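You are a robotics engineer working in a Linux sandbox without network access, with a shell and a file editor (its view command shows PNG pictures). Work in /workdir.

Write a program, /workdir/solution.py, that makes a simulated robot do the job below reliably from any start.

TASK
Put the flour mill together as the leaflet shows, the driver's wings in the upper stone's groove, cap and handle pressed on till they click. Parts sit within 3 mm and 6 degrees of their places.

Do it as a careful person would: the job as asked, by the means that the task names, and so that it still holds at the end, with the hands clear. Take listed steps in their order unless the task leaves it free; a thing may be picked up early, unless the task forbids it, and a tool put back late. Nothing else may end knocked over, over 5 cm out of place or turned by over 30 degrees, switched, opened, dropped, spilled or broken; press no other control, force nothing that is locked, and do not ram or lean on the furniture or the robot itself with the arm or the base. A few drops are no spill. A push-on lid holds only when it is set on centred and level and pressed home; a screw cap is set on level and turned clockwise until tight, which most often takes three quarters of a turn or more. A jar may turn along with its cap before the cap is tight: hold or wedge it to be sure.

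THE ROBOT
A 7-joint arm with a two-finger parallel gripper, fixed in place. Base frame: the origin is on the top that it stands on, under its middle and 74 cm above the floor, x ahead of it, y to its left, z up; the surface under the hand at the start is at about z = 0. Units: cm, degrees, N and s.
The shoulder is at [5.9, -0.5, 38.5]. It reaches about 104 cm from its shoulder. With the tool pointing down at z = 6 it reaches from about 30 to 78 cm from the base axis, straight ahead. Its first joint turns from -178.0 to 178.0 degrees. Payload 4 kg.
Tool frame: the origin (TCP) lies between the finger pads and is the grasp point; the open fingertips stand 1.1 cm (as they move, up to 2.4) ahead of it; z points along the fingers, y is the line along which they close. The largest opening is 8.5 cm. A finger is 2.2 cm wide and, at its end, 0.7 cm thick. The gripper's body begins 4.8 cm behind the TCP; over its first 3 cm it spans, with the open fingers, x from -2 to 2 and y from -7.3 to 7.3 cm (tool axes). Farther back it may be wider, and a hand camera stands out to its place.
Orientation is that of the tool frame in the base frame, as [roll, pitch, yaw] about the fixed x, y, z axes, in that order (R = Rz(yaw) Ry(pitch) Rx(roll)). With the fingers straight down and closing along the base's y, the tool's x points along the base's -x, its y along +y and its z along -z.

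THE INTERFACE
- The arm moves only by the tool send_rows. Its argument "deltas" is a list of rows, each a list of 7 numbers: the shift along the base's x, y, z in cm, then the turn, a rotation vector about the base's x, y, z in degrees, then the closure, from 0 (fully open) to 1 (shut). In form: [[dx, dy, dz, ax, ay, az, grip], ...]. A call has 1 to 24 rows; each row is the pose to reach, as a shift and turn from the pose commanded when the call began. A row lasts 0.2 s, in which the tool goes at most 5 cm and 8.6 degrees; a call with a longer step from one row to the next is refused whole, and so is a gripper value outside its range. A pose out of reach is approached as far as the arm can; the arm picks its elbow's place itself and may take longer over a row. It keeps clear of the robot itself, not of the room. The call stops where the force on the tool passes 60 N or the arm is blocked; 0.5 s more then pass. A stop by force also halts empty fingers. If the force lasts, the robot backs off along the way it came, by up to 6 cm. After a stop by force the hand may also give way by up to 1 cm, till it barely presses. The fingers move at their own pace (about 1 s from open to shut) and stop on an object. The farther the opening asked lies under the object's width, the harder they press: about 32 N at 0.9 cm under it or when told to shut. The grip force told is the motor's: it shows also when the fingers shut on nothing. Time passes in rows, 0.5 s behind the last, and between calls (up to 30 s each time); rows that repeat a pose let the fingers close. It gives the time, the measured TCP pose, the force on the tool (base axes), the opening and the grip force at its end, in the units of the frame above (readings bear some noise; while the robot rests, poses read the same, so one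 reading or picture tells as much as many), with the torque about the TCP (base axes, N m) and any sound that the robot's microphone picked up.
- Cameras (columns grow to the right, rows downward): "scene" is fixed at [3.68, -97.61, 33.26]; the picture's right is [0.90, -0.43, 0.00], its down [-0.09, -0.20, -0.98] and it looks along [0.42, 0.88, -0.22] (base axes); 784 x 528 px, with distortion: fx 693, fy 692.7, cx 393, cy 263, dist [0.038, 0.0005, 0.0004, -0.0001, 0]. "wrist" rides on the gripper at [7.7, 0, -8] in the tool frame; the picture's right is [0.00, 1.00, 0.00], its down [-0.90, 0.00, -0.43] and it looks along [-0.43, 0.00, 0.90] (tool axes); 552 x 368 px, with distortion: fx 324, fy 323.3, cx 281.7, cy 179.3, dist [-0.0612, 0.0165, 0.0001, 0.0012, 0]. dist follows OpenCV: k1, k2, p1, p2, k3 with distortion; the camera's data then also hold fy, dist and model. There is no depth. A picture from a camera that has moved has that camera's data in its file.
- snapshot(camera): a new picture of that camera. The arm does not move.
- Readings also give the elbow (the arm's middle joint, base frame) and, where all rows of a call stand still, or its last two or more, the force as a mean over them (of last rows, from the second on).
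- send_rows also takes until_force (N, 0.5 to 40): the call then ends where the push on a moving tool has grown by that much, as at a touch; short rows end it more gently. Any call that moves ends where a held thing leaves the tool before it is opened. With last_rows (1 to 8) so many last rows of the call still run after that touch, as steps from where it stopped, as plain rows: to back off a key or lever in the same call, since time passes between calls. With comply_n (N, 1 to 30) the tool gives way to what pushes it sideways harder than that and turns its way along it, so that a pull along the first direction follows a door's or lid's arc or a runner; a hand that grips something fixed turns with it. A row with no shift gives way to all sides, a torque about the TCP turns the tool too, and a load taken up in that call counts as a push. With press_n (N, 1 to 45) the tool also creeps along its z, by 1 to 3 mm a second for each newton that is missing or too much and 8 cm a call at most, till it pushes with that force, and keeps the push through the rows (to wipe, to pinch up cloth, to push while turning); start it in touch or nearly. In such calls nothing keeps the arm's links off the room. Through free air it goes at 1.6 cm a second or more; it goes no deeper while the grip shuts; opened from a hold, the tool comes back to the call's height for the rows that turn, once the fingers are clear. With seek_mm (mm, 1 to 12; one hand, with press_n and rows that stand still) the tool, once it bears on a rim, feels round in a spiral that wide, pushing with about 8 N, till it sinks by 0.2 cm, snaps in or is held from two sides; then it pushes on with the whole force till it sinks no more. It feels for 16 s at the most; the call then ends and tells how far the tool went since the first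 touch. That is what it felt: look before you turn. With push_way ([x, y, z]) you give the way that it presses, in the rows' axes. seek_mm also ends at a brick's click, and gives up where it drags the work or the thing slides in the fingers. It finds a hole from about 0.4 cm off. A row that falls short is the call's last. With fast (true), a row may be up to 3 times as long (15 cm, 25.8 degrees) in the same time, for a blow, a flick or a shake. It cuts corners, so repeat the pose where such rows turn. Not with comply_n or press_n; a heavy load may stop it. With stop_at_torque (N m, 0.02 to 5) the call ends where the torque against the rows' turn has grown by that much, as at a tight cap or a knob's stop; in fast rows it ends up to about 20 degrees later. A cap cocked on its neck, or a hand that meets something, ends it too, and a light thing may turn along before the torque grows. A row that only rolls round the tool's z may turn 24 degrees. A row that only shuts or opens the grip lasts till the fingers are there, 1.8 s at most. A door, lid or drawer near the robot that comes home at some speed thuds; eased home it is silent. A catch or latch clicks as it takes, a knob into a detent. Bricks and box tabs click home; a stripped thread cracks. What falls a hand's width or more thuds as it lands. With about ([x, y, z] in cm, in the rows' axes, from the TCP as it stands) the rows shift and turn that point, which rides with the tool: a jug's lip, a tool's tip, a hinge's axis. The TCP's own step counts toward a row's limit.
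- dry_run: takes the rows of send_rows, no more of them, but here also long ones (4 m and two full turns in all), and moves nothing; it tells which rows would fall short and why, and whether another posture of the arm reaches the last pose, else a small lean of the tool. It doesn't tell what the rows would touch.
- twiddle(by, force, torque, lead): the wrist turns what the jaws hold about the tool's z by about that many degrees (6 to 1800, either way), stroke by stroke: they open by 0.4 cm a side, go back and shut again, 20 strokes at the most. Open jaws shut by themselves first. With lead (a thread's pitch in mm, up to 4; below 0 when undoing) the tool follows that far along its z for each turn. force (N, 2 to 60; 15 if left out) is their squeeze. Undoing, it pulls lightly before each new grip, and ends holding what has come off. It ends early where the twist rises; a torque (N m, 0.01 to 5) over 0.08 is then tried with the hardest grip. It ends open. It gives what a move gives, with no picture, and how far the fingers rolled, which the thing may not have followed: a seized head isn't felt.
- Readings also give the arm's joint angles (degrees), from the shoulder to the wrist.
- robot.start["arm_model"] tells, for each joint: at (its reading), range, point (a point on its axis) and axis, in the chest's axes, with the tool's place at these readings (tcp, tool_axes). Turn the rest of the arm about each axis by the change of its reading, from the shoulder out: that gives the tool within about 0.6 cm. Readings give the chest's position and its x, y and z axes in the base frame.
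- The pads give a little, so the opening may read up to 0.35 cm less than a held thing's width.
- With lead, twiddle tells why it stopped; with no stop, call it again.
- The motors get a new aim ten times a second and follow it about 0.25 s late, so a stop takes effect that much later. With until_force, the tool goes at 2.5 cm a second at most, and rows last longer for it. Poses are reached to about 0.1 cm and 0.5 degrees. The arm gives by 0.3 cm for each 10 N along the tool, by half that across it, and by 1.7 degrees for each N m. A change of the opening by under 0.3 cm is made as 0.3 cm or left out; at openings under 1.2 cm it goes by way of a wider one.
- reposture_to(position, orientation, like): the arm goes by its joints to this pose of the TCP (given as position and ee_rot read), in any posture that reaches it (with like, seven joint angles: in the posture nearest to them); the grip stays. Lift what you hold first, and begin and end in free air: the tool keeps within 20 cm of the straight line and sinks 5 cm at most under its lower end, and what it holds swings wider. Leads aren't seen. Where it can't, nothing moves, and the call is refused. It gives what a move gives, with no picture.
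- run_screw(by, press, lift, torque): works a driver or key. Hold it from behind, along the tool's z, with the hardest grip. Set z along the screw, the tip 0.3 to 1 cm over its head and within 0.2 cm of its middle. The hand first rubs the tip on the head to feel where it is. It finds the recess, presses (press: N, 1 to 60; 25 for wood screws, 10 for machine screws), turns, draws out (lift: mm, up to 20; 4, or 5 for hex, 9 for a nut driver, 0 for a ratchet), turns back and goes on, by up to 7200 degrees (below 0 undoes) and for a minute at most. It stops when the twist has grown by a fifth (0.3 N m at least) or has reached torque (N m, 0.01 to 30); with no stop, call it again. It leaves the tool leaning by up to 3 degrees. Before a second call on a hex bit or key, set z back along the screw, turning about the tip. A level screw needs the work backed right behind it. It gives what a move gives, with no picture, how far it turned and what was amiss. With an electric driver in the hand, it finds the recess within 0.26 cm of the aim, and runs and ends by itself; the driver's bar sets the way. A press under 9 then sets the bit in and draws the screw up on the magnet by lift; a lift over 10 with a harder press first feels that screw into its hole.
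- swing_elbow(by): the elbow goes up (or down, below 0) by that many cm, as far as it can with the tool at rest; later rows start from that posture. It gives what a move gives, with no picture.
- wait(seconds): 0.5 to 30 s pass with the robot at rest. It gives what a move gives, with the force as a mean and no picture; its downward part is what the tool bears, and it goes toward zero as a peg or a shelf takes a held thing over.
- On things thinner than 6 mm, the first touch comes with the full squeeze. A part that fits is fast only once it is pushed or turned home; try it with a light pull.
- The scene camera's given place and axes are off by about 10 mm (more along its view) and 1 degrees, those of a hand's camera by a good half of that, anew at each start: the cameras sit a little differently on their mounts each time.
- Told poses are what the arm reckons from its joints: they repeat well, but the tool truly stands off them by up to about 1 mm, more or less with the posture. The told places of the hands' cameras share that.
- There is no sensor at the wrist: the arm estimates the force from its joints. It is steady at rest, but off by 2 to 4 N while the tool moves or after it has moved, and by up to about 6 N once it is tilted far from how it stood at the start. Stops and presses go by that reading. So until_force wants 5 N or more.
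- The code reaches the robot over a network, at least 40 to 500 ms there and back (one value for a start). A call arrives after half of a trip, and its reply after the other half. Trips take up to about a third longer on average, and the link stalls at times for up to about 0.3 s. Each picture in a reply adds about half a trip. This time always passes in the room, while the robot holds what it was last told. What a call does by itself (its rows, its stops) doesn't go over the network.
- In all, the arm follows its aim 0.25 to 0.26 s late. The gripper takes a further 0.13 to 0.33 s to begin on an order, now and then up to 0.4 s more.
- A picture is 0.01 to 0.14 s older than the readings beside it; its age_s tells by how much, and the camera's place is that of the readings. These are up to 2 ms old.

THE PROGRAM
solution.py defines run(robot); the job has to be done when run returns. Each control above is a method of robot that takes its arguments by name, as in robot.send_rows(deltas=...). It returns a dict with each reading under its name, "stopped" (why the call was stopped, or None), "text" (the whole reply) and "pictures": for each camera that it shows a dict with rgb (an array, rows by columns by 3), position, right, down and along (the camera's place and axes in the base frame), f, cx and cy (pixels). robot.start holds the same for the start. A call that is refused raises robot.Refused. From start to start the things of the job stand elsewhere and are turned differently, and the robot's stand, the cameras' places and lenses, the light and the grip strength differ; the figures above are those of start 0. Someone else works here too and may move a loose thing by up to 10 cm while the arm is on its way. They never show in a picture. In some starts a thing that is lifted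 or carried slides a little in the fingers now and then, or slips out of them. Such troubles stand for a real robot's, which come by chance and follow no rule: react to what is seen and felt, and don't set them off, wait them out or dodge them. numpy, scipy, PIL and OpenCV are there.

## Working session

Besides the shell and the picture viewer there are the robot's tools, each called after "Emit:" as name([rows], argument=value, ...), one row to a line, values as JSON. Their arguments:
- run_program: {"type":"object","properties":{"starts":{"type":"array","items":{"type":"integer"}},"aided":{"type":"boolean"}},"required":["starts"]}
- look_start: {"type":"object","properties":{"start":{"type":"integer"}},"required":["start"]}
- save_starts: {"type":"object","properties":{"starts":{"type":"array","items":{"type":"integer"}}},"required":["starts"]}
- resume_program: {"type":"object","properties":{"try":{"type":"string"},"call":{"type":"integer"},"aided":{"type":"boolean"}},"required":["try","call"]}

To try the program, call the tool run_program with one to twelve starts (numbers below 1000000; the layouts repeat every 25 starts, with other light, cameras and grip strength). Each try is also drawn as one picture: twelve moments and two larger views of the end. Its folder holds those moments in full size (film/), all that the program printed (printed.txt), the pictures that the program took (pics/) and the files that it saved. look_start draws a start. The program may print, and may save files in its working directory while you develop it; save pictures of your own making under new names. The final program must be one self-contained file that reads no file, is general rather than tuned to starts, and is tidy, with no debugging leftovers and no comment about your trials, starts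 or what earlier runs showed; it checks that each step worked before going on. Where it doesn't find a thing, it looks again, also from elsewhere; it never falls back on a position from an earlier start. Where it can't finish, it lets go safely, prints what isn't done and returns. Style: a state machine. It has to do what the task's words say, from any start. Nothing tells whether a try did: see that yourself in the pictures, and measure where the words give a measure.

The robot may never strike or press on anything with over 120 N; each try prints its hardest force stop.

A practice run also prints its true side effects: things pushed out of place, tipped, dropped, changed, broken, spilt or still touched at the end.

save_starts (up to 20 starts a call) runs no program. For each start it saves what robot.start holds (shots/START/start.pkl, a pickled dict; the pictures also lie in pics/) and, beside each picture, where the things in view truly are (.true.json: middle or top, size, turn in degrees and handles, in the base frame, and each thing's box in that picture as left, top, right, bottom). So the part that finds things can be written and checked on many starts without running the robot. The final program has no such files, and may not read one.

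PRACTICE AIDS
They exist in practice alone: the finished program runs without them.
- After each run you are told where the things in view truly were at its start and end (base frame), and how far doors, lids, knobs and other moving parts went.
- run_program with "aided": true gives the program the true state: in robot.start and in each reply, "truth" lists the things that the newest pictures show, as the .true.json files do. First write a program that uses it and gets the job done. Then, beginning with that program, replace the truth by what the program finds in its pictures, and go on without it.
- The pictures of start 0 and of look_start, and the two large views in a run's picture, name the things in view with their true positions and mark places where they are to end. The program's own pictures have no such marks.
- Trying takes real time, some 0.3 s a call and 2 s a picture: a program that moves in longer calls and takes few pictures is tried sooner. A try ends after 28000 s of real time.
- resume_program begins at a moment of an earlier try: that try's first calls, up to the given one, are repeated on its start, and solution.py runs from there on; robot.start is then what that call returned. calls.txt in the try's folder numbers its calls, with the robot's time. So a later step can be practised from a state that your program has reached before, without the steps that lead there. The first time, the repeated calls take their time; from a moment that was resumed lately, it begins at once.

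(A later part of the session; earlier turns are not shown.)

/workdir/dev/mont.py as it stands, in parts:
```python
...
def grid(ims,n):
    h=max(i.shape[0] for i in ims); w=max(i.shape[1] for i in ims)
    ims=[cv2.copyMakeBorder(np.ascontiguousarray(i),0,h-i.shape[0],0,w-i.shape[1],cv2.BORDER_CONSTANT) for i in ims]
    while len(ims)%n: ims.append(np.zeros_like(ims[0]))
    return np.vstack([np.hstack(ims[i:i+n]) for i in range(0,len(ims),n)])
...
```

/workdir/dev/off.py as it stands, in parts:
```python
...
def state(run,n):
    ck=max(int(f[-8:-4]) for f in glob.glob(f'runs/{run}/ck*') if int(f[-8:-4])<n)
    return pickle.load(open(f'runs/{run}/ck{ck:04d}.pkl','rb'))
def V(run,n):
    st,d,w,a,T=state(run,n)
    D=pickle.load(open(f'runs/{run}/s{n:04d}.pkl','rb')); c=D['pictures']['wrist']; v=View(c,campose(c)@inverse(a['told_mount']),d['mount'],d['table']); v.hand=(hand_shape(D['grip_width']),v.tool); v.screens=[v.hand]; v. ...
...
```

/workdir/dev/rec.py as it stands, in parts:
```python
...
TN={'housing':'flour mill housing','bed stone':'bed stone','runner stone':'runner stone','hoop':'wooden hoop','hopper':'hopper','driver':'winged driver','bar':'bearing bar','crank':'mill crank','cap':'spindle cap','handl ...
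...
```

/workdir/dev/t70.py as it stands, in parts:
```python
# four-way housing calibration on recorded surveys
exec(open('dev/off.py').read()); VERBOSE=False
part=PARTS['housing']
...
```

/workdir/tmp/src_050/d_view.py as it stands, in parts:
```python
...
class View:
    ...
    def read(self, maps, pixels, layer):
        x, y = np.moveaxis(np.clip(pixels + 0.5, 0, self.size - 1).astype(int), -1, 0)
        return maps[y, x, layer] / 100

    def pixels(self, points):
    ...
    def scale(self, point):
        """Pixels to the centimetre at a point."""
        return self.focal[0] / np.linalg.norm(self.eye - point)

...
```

View /workdir/tmp/m.png

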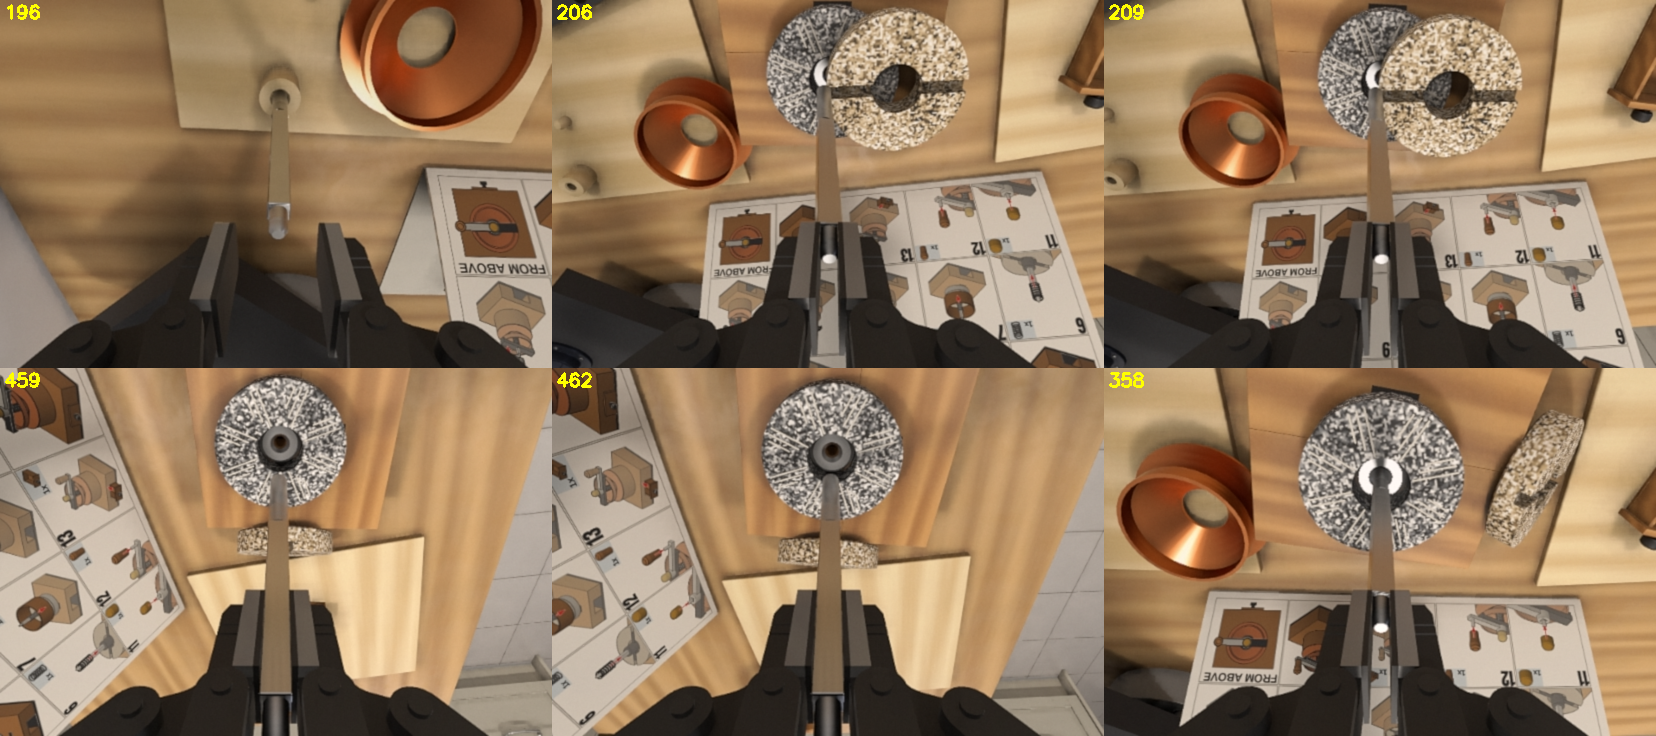

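```bash
cd /workdir && sed -n '/== check crank/,$p' runs/050_start117/log.txt | grep -v "^  \[[0-9]*\] \(wait\|swing\)" | grep -v "^  \[time" | grep -v '^  \[[0-9]*\]  ' | grep -v "^go" | cut -c1-190 | awk '/descend/{n++; if(n%4!=1) next} {print}' | head -110
```

```text
== check crank
  [613] snap
  [617] snap
  [621] snap
mill [0.42] at [53.69  2.99  3.53] yaw 135.6 tilt 0.0 ERR [-0.11  0.09  0.03] y0.6 t0
check 0.55 [0.22 0.15] at [50.11  4.81 18.15] yaw 136.1 tilt 1.3 ERR [-0.09  0.01  0.05] y0.1 t1
== locate crank
  [624] snap
  [629] snap
  [636] snap
measure cap 0.7 at [42.38 40.27  1.63] yaw -3.8 tilt 0.0 ERR [-0.12 -0.03  0.63] y0.0 t-180 ***
== plan cap
plan 1.2 [0.   0.   2.85] 0.0 [ 47.91  54.27   3.48  -0.     0.   -51.71] 4.18 0.26 [ 2.55 46.86 21.09  0.03  0.01 28.06] 4.18 False
== pick cap
  [641] snap
before pick [0.65] [-0.03  0.04 -0.01  0.01  0.03  0.01]
gripped 2.09 2.18 [-0.11  0.03 -0.  ]
== carry cap
== align cap
  [651] snap
held 0.53 [ 0.06  0.08 -0.08  0.36 -0.19  0.01] at [53.09  2.02 23.81] yaw 30.9 tilt 0.4 ERR [-0.21  0.02  0.51] y0.0 t-180
  [654] snap
held 0.54 [-0.02  0.01 -0.02  0.27  0.11  0.01] at [53.    2.   21.92] yaw 30.9 tilt 0.7 ERR [-0.2   0.    0.52] y0.0 t-179
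guide [0.51] [ 0.02 -0.01 -0.   -0.   -0.    0.  ] at [50.13  4.8  18.14] yaw 136.1 tilt 1.3 ERR [-0.07 -0.    0.04] y0.1 t1
== insert cap
  descend False 1.78 [0. 0. 0. 0. 0. 0.] [-0.4  0.8  0. ] 0
  [658] snap
held 0.44 [ 0.01 -0.01 -0.02 -0.06 -0.01 -0.  ] at [53.1   2.   20.97] yaw 31.3 tilt 0.4 ERR [-0.2   0.    0.47] y0.0 t-179
  descend False 1.76 [-0.24 -0.04  0.    0.    0.    2.  ] [-0.2 -0.6  1.1] 0
  descend False 1.77 [ 0.32  0.12  0.   -0.   -0.   -4.  ] [-0.8 -0.8  1.5] 0
  [684] snap
held 0.45 [ 0.    0.    0.01 -0.04  0.05 -0.  ] at [53.45  2.15 20.99] yaw 27.2 tilt 0.1 ERR [-0.25  0.05  0.49] y0.0 t-179
  descend False 1.77 [-0.36 -0.21 -0.    0.    0.    0.  ] [-0.4 -0.3  1.9] 0
  descend False 1.76 [0.37 0.31 0.   0.   0.   5.  ] [-0.9 -0.8  2.8] 0
  [710] snap
held 0.35 [-0.01 -0.03 -0.   -0.17 -0.   -0.01] at [53.43  2.28 20.98] yaw 35.9 tilt 0.2 ERR [-0.27 -0.02  0.48] y0.0 t-179
  descend False 1.77 [-0.34 -0.41 -0.   -0.   -0.   -5.  ] [-1.6 -1.4  1.7] 0
!! setback insert it does not go in
== recover cap
== carry cap
== align cap
  [737] snap
held 0.49 [-0.    0.02  0.    0.22 -0.04  0.02] at [53.05  1.98 23.9 ] yaw 31.3 tilt 0.2 ERR [-0.25 -0.02  0.5 ] y0.0 t-179
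  [740] snap
held 0.51 [-0.01 -0.   -0.01  0.13 -0.04  0.01] at [53.01  2.02 21.91] yaw 31.3 tilt 0.4 ERR [-0.19  0.02  0.51] y0.0 t-179
guide [0.5] [ 0.07 -0.   -0.   -0.   -0.   -0.16] at [50.21  4.8  18.14] yaw 136.0 tilt 1.3 ERR [-0.09  0.    0.04] y1.0 t1
== insert cap
  descend False 1.73 [0. 0. 0. 0. 0. 0.] [-1.2 -1.2  1.2] 0
  [744] snap
held 0.44 [ 0.   -0.01 -0.02 -0.07  0.   -0.01] at [53.15  2.01 20.96] yaw 30.8 tilt 0.3 ERR [-0.25  0.01  0.46] y0.0 t-179
  descend False 1.75 [-0.24 -0.04  0.    0.    0.    2.  ] [ 0.3 -1.1  1.5] 0
  descend False 1.73 [ 0.32  0.12  0.   -0.   -0.   -4.  ] [-0.5 -1.4  0.5] 0
  [770] snap
held 0.46 [-0.01 -0.    0.01 -0.03  0.13 -0.  ] at [53.49  2.13 20.96] yaw 27.2 tilt 0.5 ERR [-0.21  0.03  0.46] y0.0 t-179
  descend False 1.75 [-0.36 -0.21 -0.    0.    0.    0.  ] [-0.1 -0.2  1.6] 0
  descend False 1.74 [0.37 0.31 0.   0.   0.   5.  ] [-2.3 -1.8  2. ] 0
  [796] snap
held 0.34 [-0.02 -0.02 -0.01 -0.03  0.12 -0.  ] at [53.52  2.35 20.95] yaw 35.9 tilt 0.1 ERR [-0.28 -0.05  0.45] y0.0 t-179
  descend False 1.75 [-0.34 -0.41 -0.   -0.   -0.   -5.  ] [-2.1  0.3  1.7] 0
!! setback insert it does not go in
== recover cap
== put_back cap
== carry cap
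== align cap
  [824] snap
held 0.61 [-0.02  0.01 -0.03  0.1   0.17 -0.02] at [42.28 40.34  4.88] yaw -3.6 tilt 0.4 ERR [-0.32  0.04  0.38] y0.0 t-179
  [827] snap
held 0.71 [-0.02 -0.   -0.01  0.15  0.21 -0.03] at [42.37 40.29  2.95] yaw -4.2 tilt 0.2 ERR [-0.33  0.09  0.45] y0.0 t-179
== insert cap
  descend False -0.2 [0. 0. 0. 0. 0. 0.] [-1.7 -1.3  1.9] 0
== release cap
== locate cap
  [835] snap
  [840] snap
  [845] snap
measure housing 0.52 at [53.66  2.93  3.52] yaw -44.5 tilt 0.0 ERR [-0.14  0.03  0.02] y-179.5 t0
  [849] snap
  [854] snap
  [862] snap
measure cap 0.7 at [42.47 40.18  1.65] yaw -10.3 tilt 0.0 ERR [-0.13 -0.02  0.65] y0.0 t-179 ***
== plan cap
plan 1.2 [0.   0.   2.85] 0.0 [ 47.77  54.27   3.5    0.     0.   -58.12] 4.18 0.22 [  2.5   46.83  21.08   0.     0.   -76.95] 4.18 False
== pick cap
  [867] snap
before pick [0.65] [-0.02  0.05 -0.01  0.01  0.03  0.01]
gripped 2.15 2.18 [-0.14 -0.02 -0.04]
== carry cap
== align cap
  [877] snap
held 0.56 [ 0.05  0.02 -0.27  0.15 -0.4   0.02] at [53.19  2.01 23.61] yaw -73.8 tilt 0.6 ERR [-0.11  0.21  0.41] y0.0 t-179
  [880] snap
held 0.68 [ 0.    0.04 -0.04  0.34 -0.27  0.  ] at [53.16  2.05 21.93] yaw -74.3 tilt 0.6 ERR [-0.14  0.25  0.33] y0.0 t-179
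guide [0.36] [ 0.09 -0.05  0.    0.   -0.    0.03] at [50.28  4.71 18.13] yaw 135.9 tilt 1.3 ERR [-0.12  0.01  0.03] y0.9 t1
== insert cap
  [884] snap
held 0.57 [-0.01  0.01 -0.01  0.12 -0.02  0.01] at [53.18  1.98 20.82] yaw -74.3 tilt 0.2 ERR [-0.12  0.28  0.32] y0.0 t-179
  descend False 1.57 [0.13 0.16 0.   0.   0.   0.  ] [-1.4 -1.7  1.7] 0
  descend False 1.56 [-0.15 -0.28 -0.    0.    0.    3.5 ] [-1.2 -0.1  1.9] 0
  [910] snap
held 0.55 [-0.01  0.04 -0.    0.19  0.   -0.  ] at [53.55  2.08 20.78] yaw -78.0 tilt 0.2 ERR [-0.15  0.28  0.28] y0.0 t-178
  descend False 1.57 [ 0.12  0.38  0.   -0.   -0.   -5.  ] [-0.1 -0.4  1.5] 0
  descend False 0.27 [-0.06 -0.46 -0.    0.    0.    0.  ] [-1.  -3.1  2. ] 0
== release cap
== click cap
  touch -0.74 [-1.6 -1.5  6.3] 0
== check cap
  [942] snap
  [945] snap
  [948] snap
mill [0.36] at [53.69  2.96  3.52] yaw 135.5 tilt 0.0 ERR [-0.11  0.06  0.02] y0.5 t0
```

```bash
cd /workdir && sed -n 60,191p src/c_parts.py; cat > tmp/x.py <<'E'
import pickle,cv2,numpy as np,glob
ims=[]
for f in sorted(glob.glob('runs/050_start117/o06*'))+sorted(glob.glob('runs/050_start117/o08[56]*'))+sorted(glob.glob('runs/050_start117/o094*')): print(f)
E
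python tmp/x.py; cat dev/ov.py
```

```text
def bar_shape():
    foot = box((5.33, 5.7), both(1.75), (0, 0.7), IRON)
    return (box(both(11.4), both(2.2), (0.7, 1.7), IRON) + disc(0.71, 1.7, 1.7 + PRINT, MIRROR)
            + foot + foot.moved(turn(z=180)))


def crank_shape():
    pin = lathe([(0, 0.8), (0.39, 0.8), (0.39, 2.6), (0.26, PIN_TOP), (0, PIN_TOP)], STEEL, 16)
    return (disc(1.17, 0, 1.58, STEEL) + box((0.6, 9.2), both(1.55), (0, 0.8), STEEL) + pin.moved(shift(PIN_AT))
            + box(both(0.93), both(0.93), (1.58, 1.58 + PRINT), MIRROR))


def drawer_shape():
    walls = sweep([(1, -1), (1, 1), (-1, 1), (-1, -1)],
                  [(0, 0), (1, 0), (1, 3.17), (0.5, 3.17), (0.5, 0.4), (0, 0.4)], WOOD)
    side, inner = np.sign(walls.corners[:, :2]), np.abs(walls.corners[:, :1]) < 1
    walls.corners[:, :2] = side * (np.array([2.8, 3.9]) - inner * np.where(side < 0, [0.38, PRINT], 0.38))
    knob = lathe([(0, 0.56), (0.48, 0.56), (0.48, 1.3), (0.88, 1.3), (0.88, 2.1), (0.7, 2.3), (0, 2.3)], IRON, 20)
    return (walls.moved(shift(y=3.9)) + box(both(6.6), (-0.56, 0), (0, 3.68), WOOD)
            + knob.moved(shift(z=2) @ turn(x=90)))


def cap_shape():
    return lathe([(0, 0), (1.09, 0), (1.09, 1.35), (0.99, 1.66), (0.57, 2), (0, 2)], BRASS, plain=(2, 3, 4))


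def handle_shape():
    return lathe([(0, 0), (1, 0), (1.1, 2.12), (1.3, 3.4), (1.2, 4.2), (0.74, 4.6), (0, 4.6)], WOOD, plain=(2, 3, 4, 5))


def leaflet_shape():
    sheet = box(both(42), (0, 0.3), (0, 30.2), PAPER).moved(shift(0, -9.4, 0.4) @ turn(x=-30))
    return sheet + box(both(42), both(19.3), (0, 0.3), PAPER)


# A place for the pads, which close along the frame's y. The hand may tilt about that line, and its fingertips
# pass the frame's origin by one of the depths; the shallower, the less safe, and so the dearer.
DEPTHS = ((2.0, 0.0), (1.6, 0.2), (1.25, 0.6), (0.95, 1.2), (0.65, 2.0), (0.35, 3.2))
Pinch = namedtuple("Pinch", "frame width cost tilts depths", defaults=(0.0, range(-180, 180, 10), DEPTHS))


def pinches(centre, width, abouts=(0,), cost=0.0):
    """Level pinches through a centre, turned about the part's axis."""
    return [Pinch(turn(z=about) @ pose(centre), width, cost + abs(about) / 100) for about in abouts]


def end_to_end(length):
    return [Pinch(shift(z=length / 2) @ turn(x=90), length, 2.5, (0,), ((0.8, 0.0), (0.45, 1.0)))]


def corner_pinches(centre, width, half, flats):
    """Slanted pinches of a thing that lies flat, half high, with a corner of each pad just over the table."""
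    return [Pinch(pose(centre), width, 3.5, (flat + slant,), ((depth, 0.0),))
            for flat, slant in product(flats, (-50, -40, -30, -20, 0, 20, 30, 40, 50))
            for depth in [(half - 0.13 - 1.1 * abs(math.sin(math.radians(slant)))) / math.cos(math.radians(slant))]]


def stone_pinches(abouts):
    """One finger goes into the stone's eye: straight, or for a far reach with a corner first, away from the groove."""
    found, depths = pinches((0, 3.21, 1.8), 3.58, abouts), ((1.5, 1.5), (1.2, 2.2), (0.9, 3.5))
    for tilt, (depth, cost), about, sign in product(range(25, 61, 5), depths, abouts, (1, -1)):
        sin, cos = math.sin(math.radians(tilt)), math.cos(math.radians(tilt))
        chord = depth * sin / cos + min(2.2 * cos, depth * cos / sin)
        if chord < 3.0 and abs(about) <= 60:
            wall = math.sqrt(1.8 ** 2 - chord ** 2 / 4)
            tip = shift(sign * (depth * sin / cos - chord / 2 + 1.1 * cos), (5 + wall) / 2, STONE - depth + 1.1 * sin)
            found.append(Pinch(turn(z=about) @ tip, 5 - wall, cost, (-sign * tilt,), ((0.0, 0.0),)))
    return found


class Part:
    """A thing's shape, the turn after which it looks the same (0: round), the rolls at which it can lie,
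    the places to hold it by, and the rolls from which it tips back onto its foot."""

    def __init__(self, shape, period, rolls=(0,), pinches=(), leans=()):
        self.shape, self.period, self.pinches = shape, period, pinches
        self.turns = [turn(z=yaw) for yaw in range(0, 360, period or 15)]
        self.rests, self.leans = [self.lying(roll) for roll in rolls], [self.lying(roll) for roll in leans]
        self.sprawl = max((apply(rest, shape.scatter(200)) for rest in self.rests), key=lambda p: np.var(p[:, :2]))

    def lying(self, roll):
        rolled = turn(*np.atleast_1d(roll)) @ pose(-self.shape.middle)
        return shift(z=-apply(rolled, self.shape.corners)[:, 2].min()) @ rolled


ASKEW, UPRIGHT, ENDWISE = range(-45, 46, 15), turn(x=90), turn(z=90)
PARTS = {
    "housing": Part(housing_shape(), 360),
    "bed stone": Part(stone_shape(GRANITE), 0, (0,), stone_pinches((0,))),
    "runner stone": Part(runner_shape(), 180, (0,), stone_pinches(range(-90, 90, 15))),
    "spindle": Part(spindle_shape(), 90, (0, 90),
                    pinches((0, 0, 12.6), 0.87) + pinches((0, 0, 9), 0.87, cost=1)
                    + corner_pinches((0, 0, 11), 0.87, 0.45, (90, -90))),
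    "driver": Part(driver_shape(), 180, (0, 90, 180),
                   pinches((0, 0, 2.1), 2.36, ASKEW)
                   + [Pinch(shift(0, y, 1.2) @ UPRIGHT, 2.4, 2.0) for y in (-0.5, 0.5)]
                   + [Pinch(shift(z=0.5) @ ENDWISE, 7.2, 2.0), Pinch(shift(z=1.7) @ ENDWISE, 2.36, 2.0)]),
    "spring": Part(lathe([(0.82, 0), (1, 0), (1, 3.17), (0.82, 3.17)], COIL, 24), 0, (0, 90),
                   pinches((0, 0, 2.7), 2.06) + pinches((0, 0, 0.5), 2.06, cost=0.5) + end_to_end(3.17)),
    "hoop": Part(lathe([(5.2, 0.2), (5.4, 0), (5.85, 0), (5.85, 5.4), (5.4, 5.4), (5.2, 5.2)], WOOD, 48), 0, (0, 90),
                 pinches((0, 5.47, 5.2), 0.74) + [Pinch(shift(0, 5.3, 2.7) @ UPRIGHT, 5.4, 2.0)]),
    "hopper": Part(hopper_shape(), 0, (0, 103, 180),
                   pinches((0, 4.78, 4.35), 0.44) + [Pinch(shift(0, 4.9, 2.3) @ UPRIGHT, 4.6, 2.0)]),
    "bar": Part(bar_shape(), 180, (0, (0, 90), 90, 180),
                [Pinch(shift(x, 0, 1.5), 2.2, x / 2) for x in (0, 2.5, 3.7)]
                + corner_pinches((1, 0, 1.2), 2.2, 0.5, (180,))
                + [Pinch(shift(2, y, 1.2) @ UPRIGHT, 1.0, 2.0) for y in (-0.6, 0.6)]),
    "crank": Part(crank_shape(), 360, (0, 90, -90, 140, -140),
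                  pinches((0, 0, 1.2), 2.34, ASKEW) + pinches((2.9, 0, 0.7), 1.55, cost=1.5)
                  + [Pinch(shift(3.3, 0, 0.4) @ UPRIGHT, 0.8, 0.5), Pinch(shift(PIN_AT, 0, 1.9) @ ENDWISE, 0.78, 2.0),
                     Pinch(shift(z=1.3) @ ENDWISE, 2.34, 2.0)]
                  + [Pinch(shift(0, y, 0.79) @ UPRIGHT, 1.58, 1.5) for y in (-0.8, 0.8)], (48, -48)),
    "cap": Part(cap_shape(), 0, (0, 90, 180),
                pinches((0, 0, 1.4), 2.18) + pinches((0, 0, 0.5), 2.18, cost=0.5) + end_to_end(2.0)),
    "handle": Part(handle_shape(), 0, (0, 85, 180),
                   pinches((0, 0, 3.7), 2.6) + pinches((0, 0, 1.2), 2.15, cost=1) + end_to_end(4.6)),
    "drawer": Part(drawer_shape(), 360, (0, (0, 90), (0, -90), -90, 180),
                   [Pinch(shift(0, 1.45, 2.2) @ ENDWISE, 5.6), Pinch(shift(0, 5.5, 1.6) @ ENDWISE, 5.6, 1.0),
                    Pinch(shift(0, 7.61, 2.9), 0.38, 2.0), Pinch(shift(0, 6.9, 1.58) @ UPRIGHT, 3.17, 2.0),
                    Pinch(shift(0, -0.28, 1.84) @ ENDWISE, 6.6, 2.5)]
                   + [Pinch(shift(x, 4, 2.9) @ ENDWISE, 0.38, 2.0) for x in (-2.61, 2.61)]),
    "board": Part(box(both(28), both(30), (0, BOARD), PINE), 180),
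    "leaflet": Part(leaflet_shape(), 360),
}

# A board carries a socket, in which the spindle stands, and a peg.
SOCKET_AT = shift(6, 11, BOARD)
SOCKET = lathe([(0.6, 0), (1.3, 0), (1.3, 2.8), (0.6, 2.8)], MIRROR, 24)
PEG = disc(0.45, 0, 1.5, MIRROR).moved(shift(-2, -7))
ROBOT_STAND = (box(both(24), (-12, 22.5), (0, 10), IRON) + disc(4, 10, 80, IRON).moved(shift(-3, 17.5))
               + disc(7, 10, 45, IRON).moved(shift(2)))
runs/050_start117/o0601_held_0.jpg
runs/050_start117/o0604_guide_0.jpg
runs/050_start117/o0604_held_0.jpg
runs/050_start117/o0621_check_0.jpg
runs/050_start117/o0621_check_1.jpg
runs/050_start117/o0621_check_2.jpg
runs/050_start117/o0636_measure_cap_0.jpg
runs/050_start117/o0636_measure_cap_1.jpg
runs/050_start117/o0636_measure_cap_2.jpg
runs/050_start117/o0641_pick_0.jpg
runs/050_start117/o0651_held_0.jpg
runs/050_start117/o0654_guide_0.jpg
runs/050_start117/o0654_held_0.jpg
runs/050_start117/o0658_held_0.jpg
runs/050_start117/o0684_held_0.jpg
runs/050_start117/o0862_measure_cap_0.jpg
runs/050_start117/o0862_measure_cap_1.jpg
runs/050_start117/o0862_measure_cap_2.jpg
runs/050_start117/o0867_pick_0.jpg
runs/050_start117/o0948_check_0.jpg
runs/050_start117/o0948_check_1.jpg
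runs/050_start117/o0948_check_2.jpg
import sys,cv2,glob
from mont import grid
run=sys.argv[1]; n=int(sys.argv[3]) if len(sys.argv)>3 else 4
fs=[f for k in sys.argv[2].split(',') for f in sorted(glob.glob(f'/workdir/runs/{run}/o{int(k):04d}_*.jpg'))]
cv2.imwrite('/workdir/tmp/m.png',grid([cv2.imread(f) for f in fs],n))
```

```bash
cd /workdir && cat > dev/crop.py <<'E'
# crop.py RUN part n1,n2,.. : raw crops round the true place of a part
exec(open('dev/off.py').read()); from mont import grid
run,name=sys.argv[1:3]; ims=[]; R=float(sys.argv[4]) if len(sys.argv)>4 else 2.6
for n in map(int,sys.argv[3].split(',')):
    v=V(run,n); t=v.truth.get(TN[name]) or state(run,n)[4][TN[name]]; c=np.array(t['centre']); p=v.pixels(c[None])[0]; h=R*v.scale(c); s=260/(2*h)
    im=cv2.warpAffine(np.clip(v.rgb[:,:,::-1],0,255).astype(np.uint8),np.array([[s,0,130-s*p[0]],[0,s,130-s*p[1]]]),(260,260),flags=cv2.INTER_CUBIC); cv2.putText(im,f"{n} t{t['tilt']}",(3,14),0,0.5,(0,255,255),1); ims.append(im)
cv2.imwrite('tmp/m.png',grid(ims,6))
E
python dev/crop.py 050_start117 cap 624,629,636,641,651,654,849,854,862,942,945,948; cp tmp/m.png tmp/m1.png; grep -B4 "measure cap" runs/050_start114/log.txt | grep snap; grep -H "measure cap" runs/0[345]*/log.txt | grep -v 050_start117 | awk '{print $NF,$(NF-1)}' | sed 's/y0.0//' | sort | uniq -c | sort -rn | head -20
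```

```text
  [624] snap
     51 t0 
      5 0.0 tilt
      3 t-1 
      2 t1 
      2 t-4 
      2 t-2 
      1 t3 
      1 t-6 
      1 t-3 
      1 91.0 tilt
      1 88.8 tilt
      1 85.0 tilt
      1 80.7 tilt
      1 76.2 tilt
      1 3.2 tilt
      1 179.5 tilt
      1 *** t-89
      1 *** t-180
```

View /workdir/tmp/m1.png

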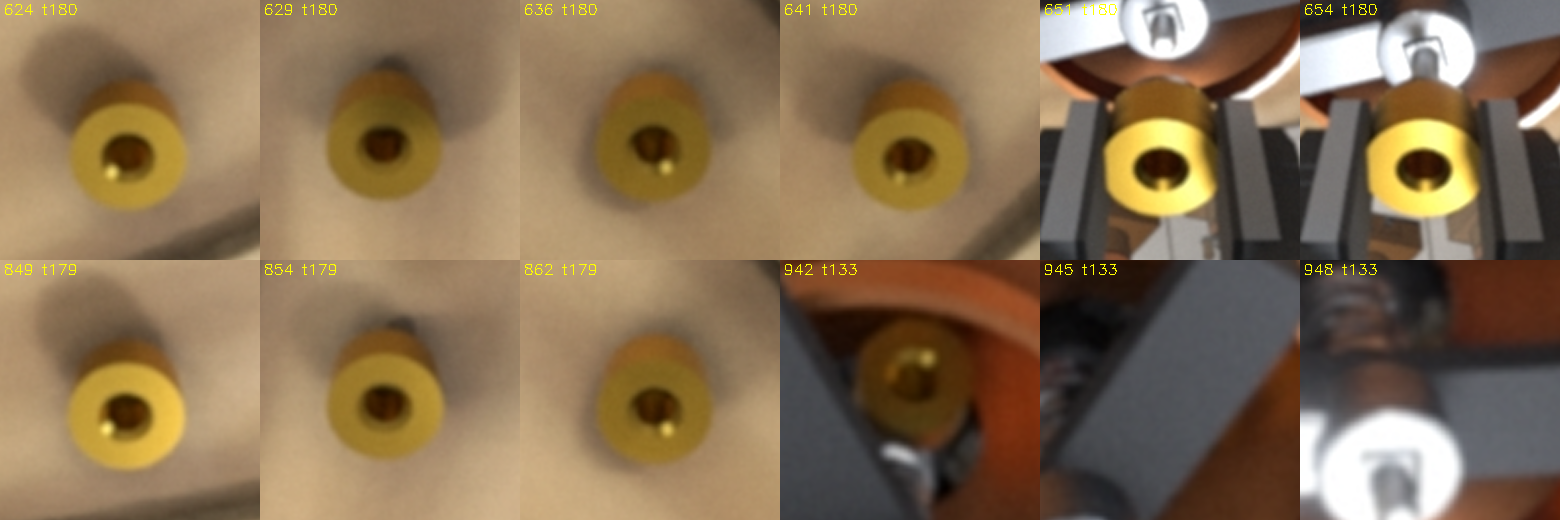

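```bash
cd /workdir && cat src/d_view.py | sed -n 1,232p | grep -v '#dbg$'; sed -n 1,20p src/c_parts.py; grep -n "def calibrate" -A16 src/k_eyes.py
```

```text
# ----------------------------------------------------------------------------
# Pictures, and fitting shapes to their edges
# ----------------------------------------------------------------------------

# Each material's ranges of lightness, warmth and tint (against the table's) and of roughness.
ANY = (-9, 9)
LOOKS = {
    WOOD: ((-1.6, -0.12), (0.09, 0.5), (-0.15, 0.2), ANY),
    OAK: (ANY, (0.06, 0.4), (-0.15, 0.2), ANY),
    PINE: ((-0.5, 9), (-0.3, -0.08), (-0.1, 0.07), (-9, -3.6)),
    TIMBER: (ANY, (-0.27, 9), ANY, ANY),
    STEEL: ((-0.6, 9), (-9, -0.3), ANY, ANY),
    MIRROR: (ANY, (-9, -0.25), ANY, ANY),
    COIL: ((-0.95, 9), (-9, -0.1), ANY, (-3.8, 9)),
    IRON: ((-9, -0.42), (-9, -0.15), ANY, ANY),
    SHADE: ((-9, -0.45), ANY, ANY, ANY),
    COPPER: (ANY, (0.38, 9), (0.0, 9), ANY),
    BRASS: (ANY, (0.0, 9), (-9, -0.17), ANY),
    GRANITE: (ANY, (-9, -0.36), ANY, (-3.4, 9)),
    SANDSTONE: (ANY, (-0.37, -0.1), ANY, (-3.5, 9)),
    PAPER: ((-0.5, 9), (-9, -0.3), ANY, ANY),
}
SOFTNESS = (0.25, 0.1, 0.1, 0.5)
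BEARINGS = 8


def colours(rgb):
    """Each pixel's lightness, warmth, tint and roughness."""
    red, green, blue = cv2.split(np.log(cv2.GaussianBlur(rgb, (0, 0), 1.0) + 8))
    grey = np.log(rgb.mean(2) + 8)
    grain = np.abs(cv2.GaussianBlur(grey, (0, 0), 0.7) - cv2.GaussianBlur(grey, (0, 0), 1.6))
    rough = cv2.GaussianBlur(np.log(cv2.medianBlur(grain, 5) + 0.004), (0, 0), 1.5)
    return cv2.merge([(red + green + blue) / 3, red - blue, red + blue - 2 * green, rough])


def table_colour(views):
    seen = np.concatenate([colours(view.rgb)[::4, ::4].reshape(-1, 4) for view in views])
    return np.median(seen[seen[:, 1] > min(0.45, np.percentile(seen[:, 1], 85))], axis=0) * (1, 1, 1, 0)


class View:
    """One picture of the hand camera, with what is known to stand in its way."""

    def __init__(self, picture, tool, mount, table):
        self.rgb = np.asarray(picture["rgb"], np.float32)[:, :, :3]
        self.size = np.array(self.rgb.shape[1::-1])
        self.focal = np.array([picture["f"], picture.get("fy", picture["f"])], float)
        self.centre = np.array([picture["cx"], picture["cy"]], float)
        self.lens = np.asarray(picture.get("dist", np.zeros(5)), float)
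        self.tool, self.table = tool, table
        self.screens = []
        self.mounted(mount)
        red, green, blue = cv2.split(self.rgb)
        self.tones = cv2.merge([(red + green + blue) / 3, (red - blue) * 0.9, (red + blue - 2 * green) * 0.9])

    def mounted(self, mount):
        self.camera = self.tool @ mount
        self.from_base = inverse(self.camera)
        self.eye = self.camera[:3, 3]

    def taken_from(self, tool):
        """The same picture as if the hand had stood elsewhere, which is true of what it holds."""
        twin = copy.copy(self)
        twin.edges, twin.materials, twin.tool = self.edges, self.materials, tool
        twin.mounted(inverse(self.tool) @ self.camera)
        twin.screens = [(self.hand[0], tool)]
        return twin

    @cached_property
    def materials(self):
        """For each pixel and material, from 0 to 100: how like it the pixel looks."""
        features = cv2.split((colours(self.rgb) - self.table).astype(np.float32))
        out = np.zeros(self.rgb.shape[:2] + (PAPER + 1,), np.int8)
        for stuff, ranges in LOOKS.items():
            like = 100.0
            for value, (low, high), soft in zip(features, ranges, SOFTNESS):
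                like = like * np.clip(np.minimum(value - low, high - value) / soft + 0.5, 0, 1)
            out[..., stuff] = cv2.GaussianBlur(like, (0, 0), 0.8)
        return out

    @cached_property
    def edges(self):
        """For each pixel and bearing, from 0 to 100: how plainly an edge runs by it, across that bearing."""
        tones = cv2.GaussianBlur(self.tones, (0, 0), 0.9)
        gain = np.sqrt(140 / (tones[..., 0] + 20))
        right, down = (cv2.Sobel(tones, cv2.CV_32F, *way, scale=1 / 8) for way in ((1, 0), (0, 1)))
        busy = cv2.GaussianBlur(np.sqrt((right ** 2 + down ** 2).sum(2)) * gain, (0, 0), 5)
        out = np.zeros(self.rgb.shape[:2] + (BEARINGS,), np.int8)
        x, y = np.meshgrid(np.arange(-5, 6), np.arange(-5, 6))
        for k in range(BEARINGS):
            c, s = math.cos(k * math.pi / BEARINGS), math.sin(k * math.pi / BEARINGS)
            stroke = np.exp(-(x * c + y * s) ** 2 / 0.5 - (y * c - x * s) ** 2 / 12)
            over, along = (np.sqrt((cv2.filter2D(slope, -1, stroke / stroke.sum()) ** 2).sum(2))
                           for slope in (right * c + down * s, down * c - right * s))
            strength = np.maximum(over - along, 0) * gain
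            out[..., k] = 100 * strength ** 2 / (strength ** 2 + (1.5 + 0.6 * busy) ** 2)
        return out

    @cached_property
    def lines(self):
        """The rays through the two ends of each long, straight edge."""
        layers = np.clip([self.tones[..., 0], 1.5 * self.tones[..., 1] + 40], 0, 255).astype(np.uint8)
        found = [cv2.createLineSegmentDetector().detect(layer)[0] for layer in layers]
        ends = np.vstack([np.zeros((0, 1, 4))] + [each for each in found if each is not None]).reshape(-1, 2, 2)
        flat = (ends[np.linalg.norm(ends[:, 1] - ends[:, 0], axis=1) > 22] - self.centre) / self.focal
        flat /= 1 + self.lens[0] * (flat ** 2).sum(2, keepdims=True)
        return unit(np.dstack([flat, np.ones(flat.shape[:2])])) @ self.camera[:3, :3].T

    def read(self, maps, pixels, layer):
        x, y = np.moveaxis(np.clip(pixels + 0.5, 0, self.size - 1).astype(int), -1, 0)
        return maps[y, x, layer] / 100

    def pixels(self, points):
        p = apply(self.from_base, points)
        depth = np.maximum(p[..., 2], 0.5)
        x, y = np.clip(p[..., 0] / depth, -1.5, 1.5), np.clip(p[..., 1] / depth, -1.5, 1.5)
        k1, k2, p1, p2, k3 = self.lens
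        rr = x * x + y * y
        gain = 1 + rr * (k1 + rr * (k2 + rr * k3))
        bent = np.stack([x * gain + 2 * p1 * x * y + p2 * (rr + 2 * x * x),
                         y * gain + p1 * (rr + 2 * y * y) + 2 * p2 * x * y], -1)
        return bent * self.focal + self.centre

    def scale(self, point):
        """Pixels to the centimetre at a point."""
        return self.focal[0] / np.linalg.norm(self.eye - point)

    def framed(self, pixels, margin=3):
        return ((pixels > margin) & (pixels < self.size - 1 - margin)).all(-1)

    def open_to(self, points):
        """Which points are in the picture and not behind the fingers or other known things."""
        seen = self.framed(self.pixels(points))
        for shape, at in self.screens:
            local = inverse(at)
            seen[seen] = ~hidden(shape, apply(local, self.eye), apply(local, points[seen]))
        return seen


def hidden(shape, eye, points, slack=0.06):
    """Which points lie behind the shape, seen from the eye."""
    out = np.zeros(len(points), bool)
    rays = points - eye
    reach = np.linalg.norm(rays, axis=1)
    rays = rays / reach[:, None]
    near = np.linalg.norm(np.cross(rays, shape.middle - eye), axis=1) < shape.radius
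    if not near.any():
        return out
    height = shape.normals @ eye - shape.offsets
    front = (height > 1e-6) & (shape.areas > 1e-9)
    quads = shape.corners[shape.faces[front]] - eye
    rays32 = rays[near].astype(np.float32)
    hit = rays32 @ -shape.normals[front].T.astype(np.float32) * (reach[near, None] - slack) > height[front]
    for k in range(4):
        wall = unit(np.cross(quads[:, k], quads[:, (k + 1) % 4]))
        hit &= rays32 @ wall.T.astype(np.float32) <= -1e-6 * np.abs(wall).sum(1)
    out[near] = hit.any(1)
    return out


def sample(image, pixels):
    flat = np.ascontiguousarray(pixels, np.float32).reshape(len(pixels), -1, 2)
    taken = cv2.remap(image, flat, None, cv2.INTER_LINEAR, borderMode=cv2.BORDER_REPLICATE)
    return taken.reshape(pixels.shape[:-1] + image.shape[2:])


def outline(shape, at, view, spacing=3.0):
    """Points on the edges that the view should show: places, directions, faces, and which are on a contour."""
    eye = apply(inverse(at), view.eye)
    facing = (shape.normals @ eye > shape.offsets)[shape.sides]
    shown = np.flatnonzero((facing[:, 0] != facing[:, 1]) | (shape.sharp & facing.any(1)))
    ends = shape.corners[shape.edges[shown]]
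    pixels = view.pixels(apply(at, ends))
    lengths = np.minimum(np.linalg.norm(pixels[:, 1] - pixels[:, 0], axis=1), 600) + 1e-9
    total = np.cumsum(lengths)
    along = np.arange(spacing / 2, total[-1], spacing)
    edge = np.searchsorted(total, along)
    share = 1 - (total[edge] - along) / lengths[edge]
    ways = ends[edge, 1] - ends[edge, 0]
    points = ends[edge, 0] + ways * share[:, None]
    keep = view.open_to(apply(at, points))
    keep[keep] = ~hidden(shape, eye, points[keep])
    edge = shown[edge[keep]]
    face = shape.sides[edge, (shape.areas[shape.sides[edge]] * facing[edge]).argmax(1)]
    return apply(at, points[keep]), unit(ways[keep]) @ at[:3, :3].T, face, ~facing[edge].all(1)


def across(view, points, ways):
    """The pixels of edge points and the picture's directions across the edges there."""
    pixels = view.pixels(points)
    along = unit(view.pixels(points + 0.05 * ways) - pixels)
    return pixels, np.c_[along[:, 1], -along[:, 0]]


def bearings(normals):
    return np.round(np.arctan2(normals[:, 1], normals[:, 0]) * BEARINGS / math.pi).astype(int) % BEARINGS


def contrast(view, pixels, normals, reach, blend):
    """How sharply the picture changes at steps of half a pixel across each edge point."""
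    steps = np.arange(-reach - 1, reach + 1.01, 0.5)
    sideways = np.arange(-blend, blend + 0.01, 1.0)
    tangents = np.c_[-normals[:, 1], normals[:, 0]]
    grid = (pixels[:, None, None] + steps[:, None, None] * normals[:, None, None]
            + sideways[:, None] * tangents[:, None, None])
    tones = sample(view.tones, grid).mean(2)
    slope = (tones[:, 4:] - tones[:, :-4] + tones[:, 3:-1] - tones[:, 1:-3]) / 3
    level = (tones[:, 4:, 0] + tones[:, :-4, 0]) / 2
    return steps[2:-2], np.linalg.norm(slope, axis=2) * np.sqrt(140 / (level + 20))


def pulls(view, pixels, normals, spread, blend):
    """For each edge point, the way to the picture's likeliest edge near it, and the trust in that."""
    steps, strength = contrast(view, pixels, normals, math.ceil(2.5 * spread) + 1, blend)
    left, here, right = strength[:, :-2], strength[:, 1:-1], strength[:, 2:]
    peak = (here >= left) & (here > right)
    places = steps[1:-1] + 0.25 * (left - right) / np.minimum(left + right - 2 * here, -1e-6) * peak
    odds = peak * here ** 3 / (here ** 2.5 + 5.0 ** 2.5) * np.exp(-0.5 * (places / spread) ** 2)
    total = odds.sum(1) + 1e-9
    mean = (odds * places).sum(1) / total
    scatter = (odds * (places - mean[:, None]) ** 2).sum(1) / total
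    return mean, total / (total + 1.0) / (1 + 4 * scatter / spread ** 2)


def slopes(view, points, normals, about):
    """How each edge point moves across its edge for a step of its body (cm and degrees)."""
    local = apply(view.from_base, points)
    scaled = normals * view.focal
    push = np.c_[scaled, -(scaled * local[:, :2]).sum(1) / local[:, 2]] / local[:, 2:] @ view.camera[:3, :3].T
    return np.c_[push, np.radians(np.cross(points - about, push))]


# ----------------------------------------------------------------------------
# The kit. Each part's origin is on its axis, at its foot, as it sits in the mill.
# The mill's frame: origin under the bush, x to the right, the drawer at -y.
# ----------------------------------------------------------------------------

WOOD, OAK, PINE, TIMBER, STEEL, MIRROR, COIL, IRON, SHADE, COPPER, BRASS, GRANITE, SANDSTONE, PAPER = range(14)
PRINT = 0.01

DECK, BUSH_TOP, FRONT, SILL = 6.2, 7.0, -9.5, 0.7
STONE, GROOVE = 2.2, 0.6
SPINDLE_LENGTH, SHOULDER = 15.6, 14.35
PIN_AT, PIN_TOP = 8.2, 2.9
BOARD = 1.0


def bush_shape():
    return lathe([(0.75, DECK), (1.7, DECK), (1.7, 6.58), (1.4, BUSH_TOP), (0.75, BUSH_TOP)], STEEL)

194:    def calibrate(self, older):
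195-        """Learns the camera's true place on the hand from close views of the housing, from all round."""
196-        world, part = self.world, PARTS["housing"]
197-        views, centre = [], apply(world.at["housing"], (0, -1.25, DECK))
198-        for distance, slant in ((30, 5), (25, 30), (23, 20), (28, 35), (22, 15), (25, 30), (34, 25)):
199-            views += self.look(centre, distance, slant, 1, eyes=[view.eye for view in views])
200-        _, at = search(part, [centre[:2]], self.screened(views, "housing"), world.floor, 2.5)
201-        self.mount, (world.at["housing"],) = calibrate([(part.shape, on_table(at))], views, self.mount,
202-                                                       np.geomspace(10, 1, 20))
203-        for view in older + views:
204-            view.mounted(self.mount)
205-        dbg("mount", change(self.arm.told_mount, self.mount), likeness(part.shape, world.at["housing"], views), err("housing", world.at["housing"]))  #dbg
206-        return views
207-
208-    def find_boards(self, views):
209-        self.world.boards = []
210-        for _ in range(2):
```

```bash
cd /workdir && cat src/b_shape.py | sed -n 1,95p; grep -H "measure cap" runs/0[345]*/log.txt | grep -v 050_start117 | grep "t-180\|179.5\|t-89" | cut -c1-170; grep -H "measure handle" runs/0[345]*/log.txt | grep '\*\*\*' | cut -c1-170 | head
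```

```text
# ----------------------------------------------------------------------------
# Shapes
# ----------------------------------------------------------------------------

class Shape:
    """A body made of flat four-cornered faces, with the edges between them."""

    def __init__(self, corners, faces, stuff, edges, sides, marks):
        self.corners, self.faces, self.stuff = corners, faces, stuff
        self.edges, self.sides, self.marks = edges, sides, marks
        quads = corners[faces]
        across = np.cross(quads[:, 2] - quads[:, 0], quads[:, 3] - quads[:, 1])
        self.areas = np.linalg.norm(across, axis=1) / 2
        self.normals = unit(across)
        self.centres = quads.mean(1)
        self.offsets = (self.normals * self.centres).sum(1)
        bend = (self.normals[sides[:, 0]] * self.normals[sides[:, 1]]).sum(1)
        self.sharp = (bend < 0.88) & marks
        self.bounds = np.array([[corners.min(0), corners.max(0)]])
        self.middle = self.bounds[0].mean(0)
        self.radius = np.linalg.norm(corners - self.middle, axis=1).max()

    def __add__(self, other):
        corners, faces = len(self.corners), len(self.faces)
        return Shape(np.vstack([self.corners, other.corners]),
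                     np.vstack([self.faces, other.faces + corners]),
                     np.r_[self.stuff, other.stuff],
                     np.vstack([self.edges, other.edges + corners]),
                     np.vstack([self.sides, other.sides + faces]),
                     np.r_[self.marks, other.marks])

    def moved(self, by):
        return Shape(apply(by, self.corners), self.faces, self.stuff, self.edges, self.sides, self.marks)

    def made_of(self, stuff):
        return Shape(self.corners, self.faces, np.full_like(self.stuff, stuff), self.edges, self.sides, self.marks)

    def scatter(self, count):
        """Points spread evenly over the surface."""
        k = np.arange(count) + 0.5
        face = np.searchsorted(np.cumsum(self.areas) / self.areas.sum(), k / count)
        u, v = (k * 0.7548777 % 1)[:, None], (k * 0.5698403 % 1)[:, None]
        q = self.corners[self.faces[face]]
        return (q[:, 0] * (1 - u) + q[:, 1] * u) * (1 - v) + (q[:, 3] * (1 - u) + q[:, 2] * u) * v

    @cached_property
    def specks(self):
        return self.scatter(30)

    @cached_property
    def cloud(self):
        """Points on the surface and the edges, close enough to keep a finger out."""
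        spacing = max(0.3, math.sqrt(self.areas.sum() / 1500))
        rims = [np.linspace(a, b, 2 + int(np.linalg.norm(b - a) / spacing))
                for a, b in self.corners[self.edges[self.sharp]]]
        return np.unique(np.vstack([self.scatter(int(self.areas.sum() / spacing ** 2))] + rims).round(2), axis=0)


def sweep(outline, profile, stuff, plain=()):
    """A closed profile of (scale, z) pairs, swept round an outline. Rings in plain show no edge."""
    n, m = len(outline), len(profile)
    corners = np.array([(x * r, y * r, z) for r, z in profile for x, y in outline], float)
    i, j = (a.ravel() for a in np.mgrid[:m, :n])
    here, beside, above = i * n + j, i * n + (j + 1) % n, (i + 1) % m * n + j
    faces = np.c_[here, beside, (i + 1) % m * n + (j + 1) % n, above]
    edges = np.r_[np.c_[here, beside], np.c_[here, above]]
    sides = np.r_[np.c_[here, (i - 1) % m * n + j], np.c_[here, i * n + (j - 1) % n]]
    radii = np.array([r for r, _ in profile])
    real = np.r_[radii[i] > 0, radii[i] + radii[(i + 1) % m] > 0]
    marks = np.r_[~np.isin(i, plain), np.ones(n * m, bool)]
    return Shape(corners, faces, np.full(n * m, stuff), edges[real], sides[real], marks[real])


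def lathe(profile, stuff, count=32, plain=()):
    """A turned body; its profile of (radius, z) goes up on the outside."""
    turns = np.arange(count) * 2 * math.pi / count
    return sweep(np.c_[np.cos(turns), np.sin(turns)], profile, stuff, plain)


def disc(radius, low, high, stuff):
    return lathe([(0, low), (radius, low), (radius, high), (0, high)], stuff, 24)


def box(xs, ys, zs, stuff):
    a, b = (xs[1] - xs[0]) / 2, (ys[1] - ys[0]) / 2
    body = sweep([(a, -b), (a, b), (-a, b), (-a, -b)], [(0, zs[0]), (1, zs[0]), (1, zs[1]), (0, zs[1])], stuff)
    return body.moved(shift(xs[0] + a, ys[0] + b))


def both(size):
    return -size / 2, size / 2
runs/031_start8/log.txt:measure cap 0.13 at [54.63 14.98  7.33] yaw -3.2 tilt 0.0 ERR [  5.93 -25.32   6.23] y0.0 t-89 ***
runs/033_start17/log.txt:measure cap 0.69 at [42.55 40.31  1.22] yaw -7.7 tilt 179.5
runs/048_start92/log.txt:measure cap 0.73 at [42.55 40.47  1.62] yaw 2.3 tilt 0.0 ERR [0.05 0.17 0.62] y0.0 t-180 ***
runs/031_start8/log.txt:measure handle 0.24 at [45.72 25.63  2.28] yaw 72.8 tilt 88.0 ERR [ 2.52 -0.67  0.08] y0.0 t4 ***
runs/044_start47/log.txt:measure handle 0.03 at [47.8  23.95  3.26] yaw 2.0 tilt 0.0 ERR [-6.9   8.05  2.06] y0.0 t-85 ***
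```

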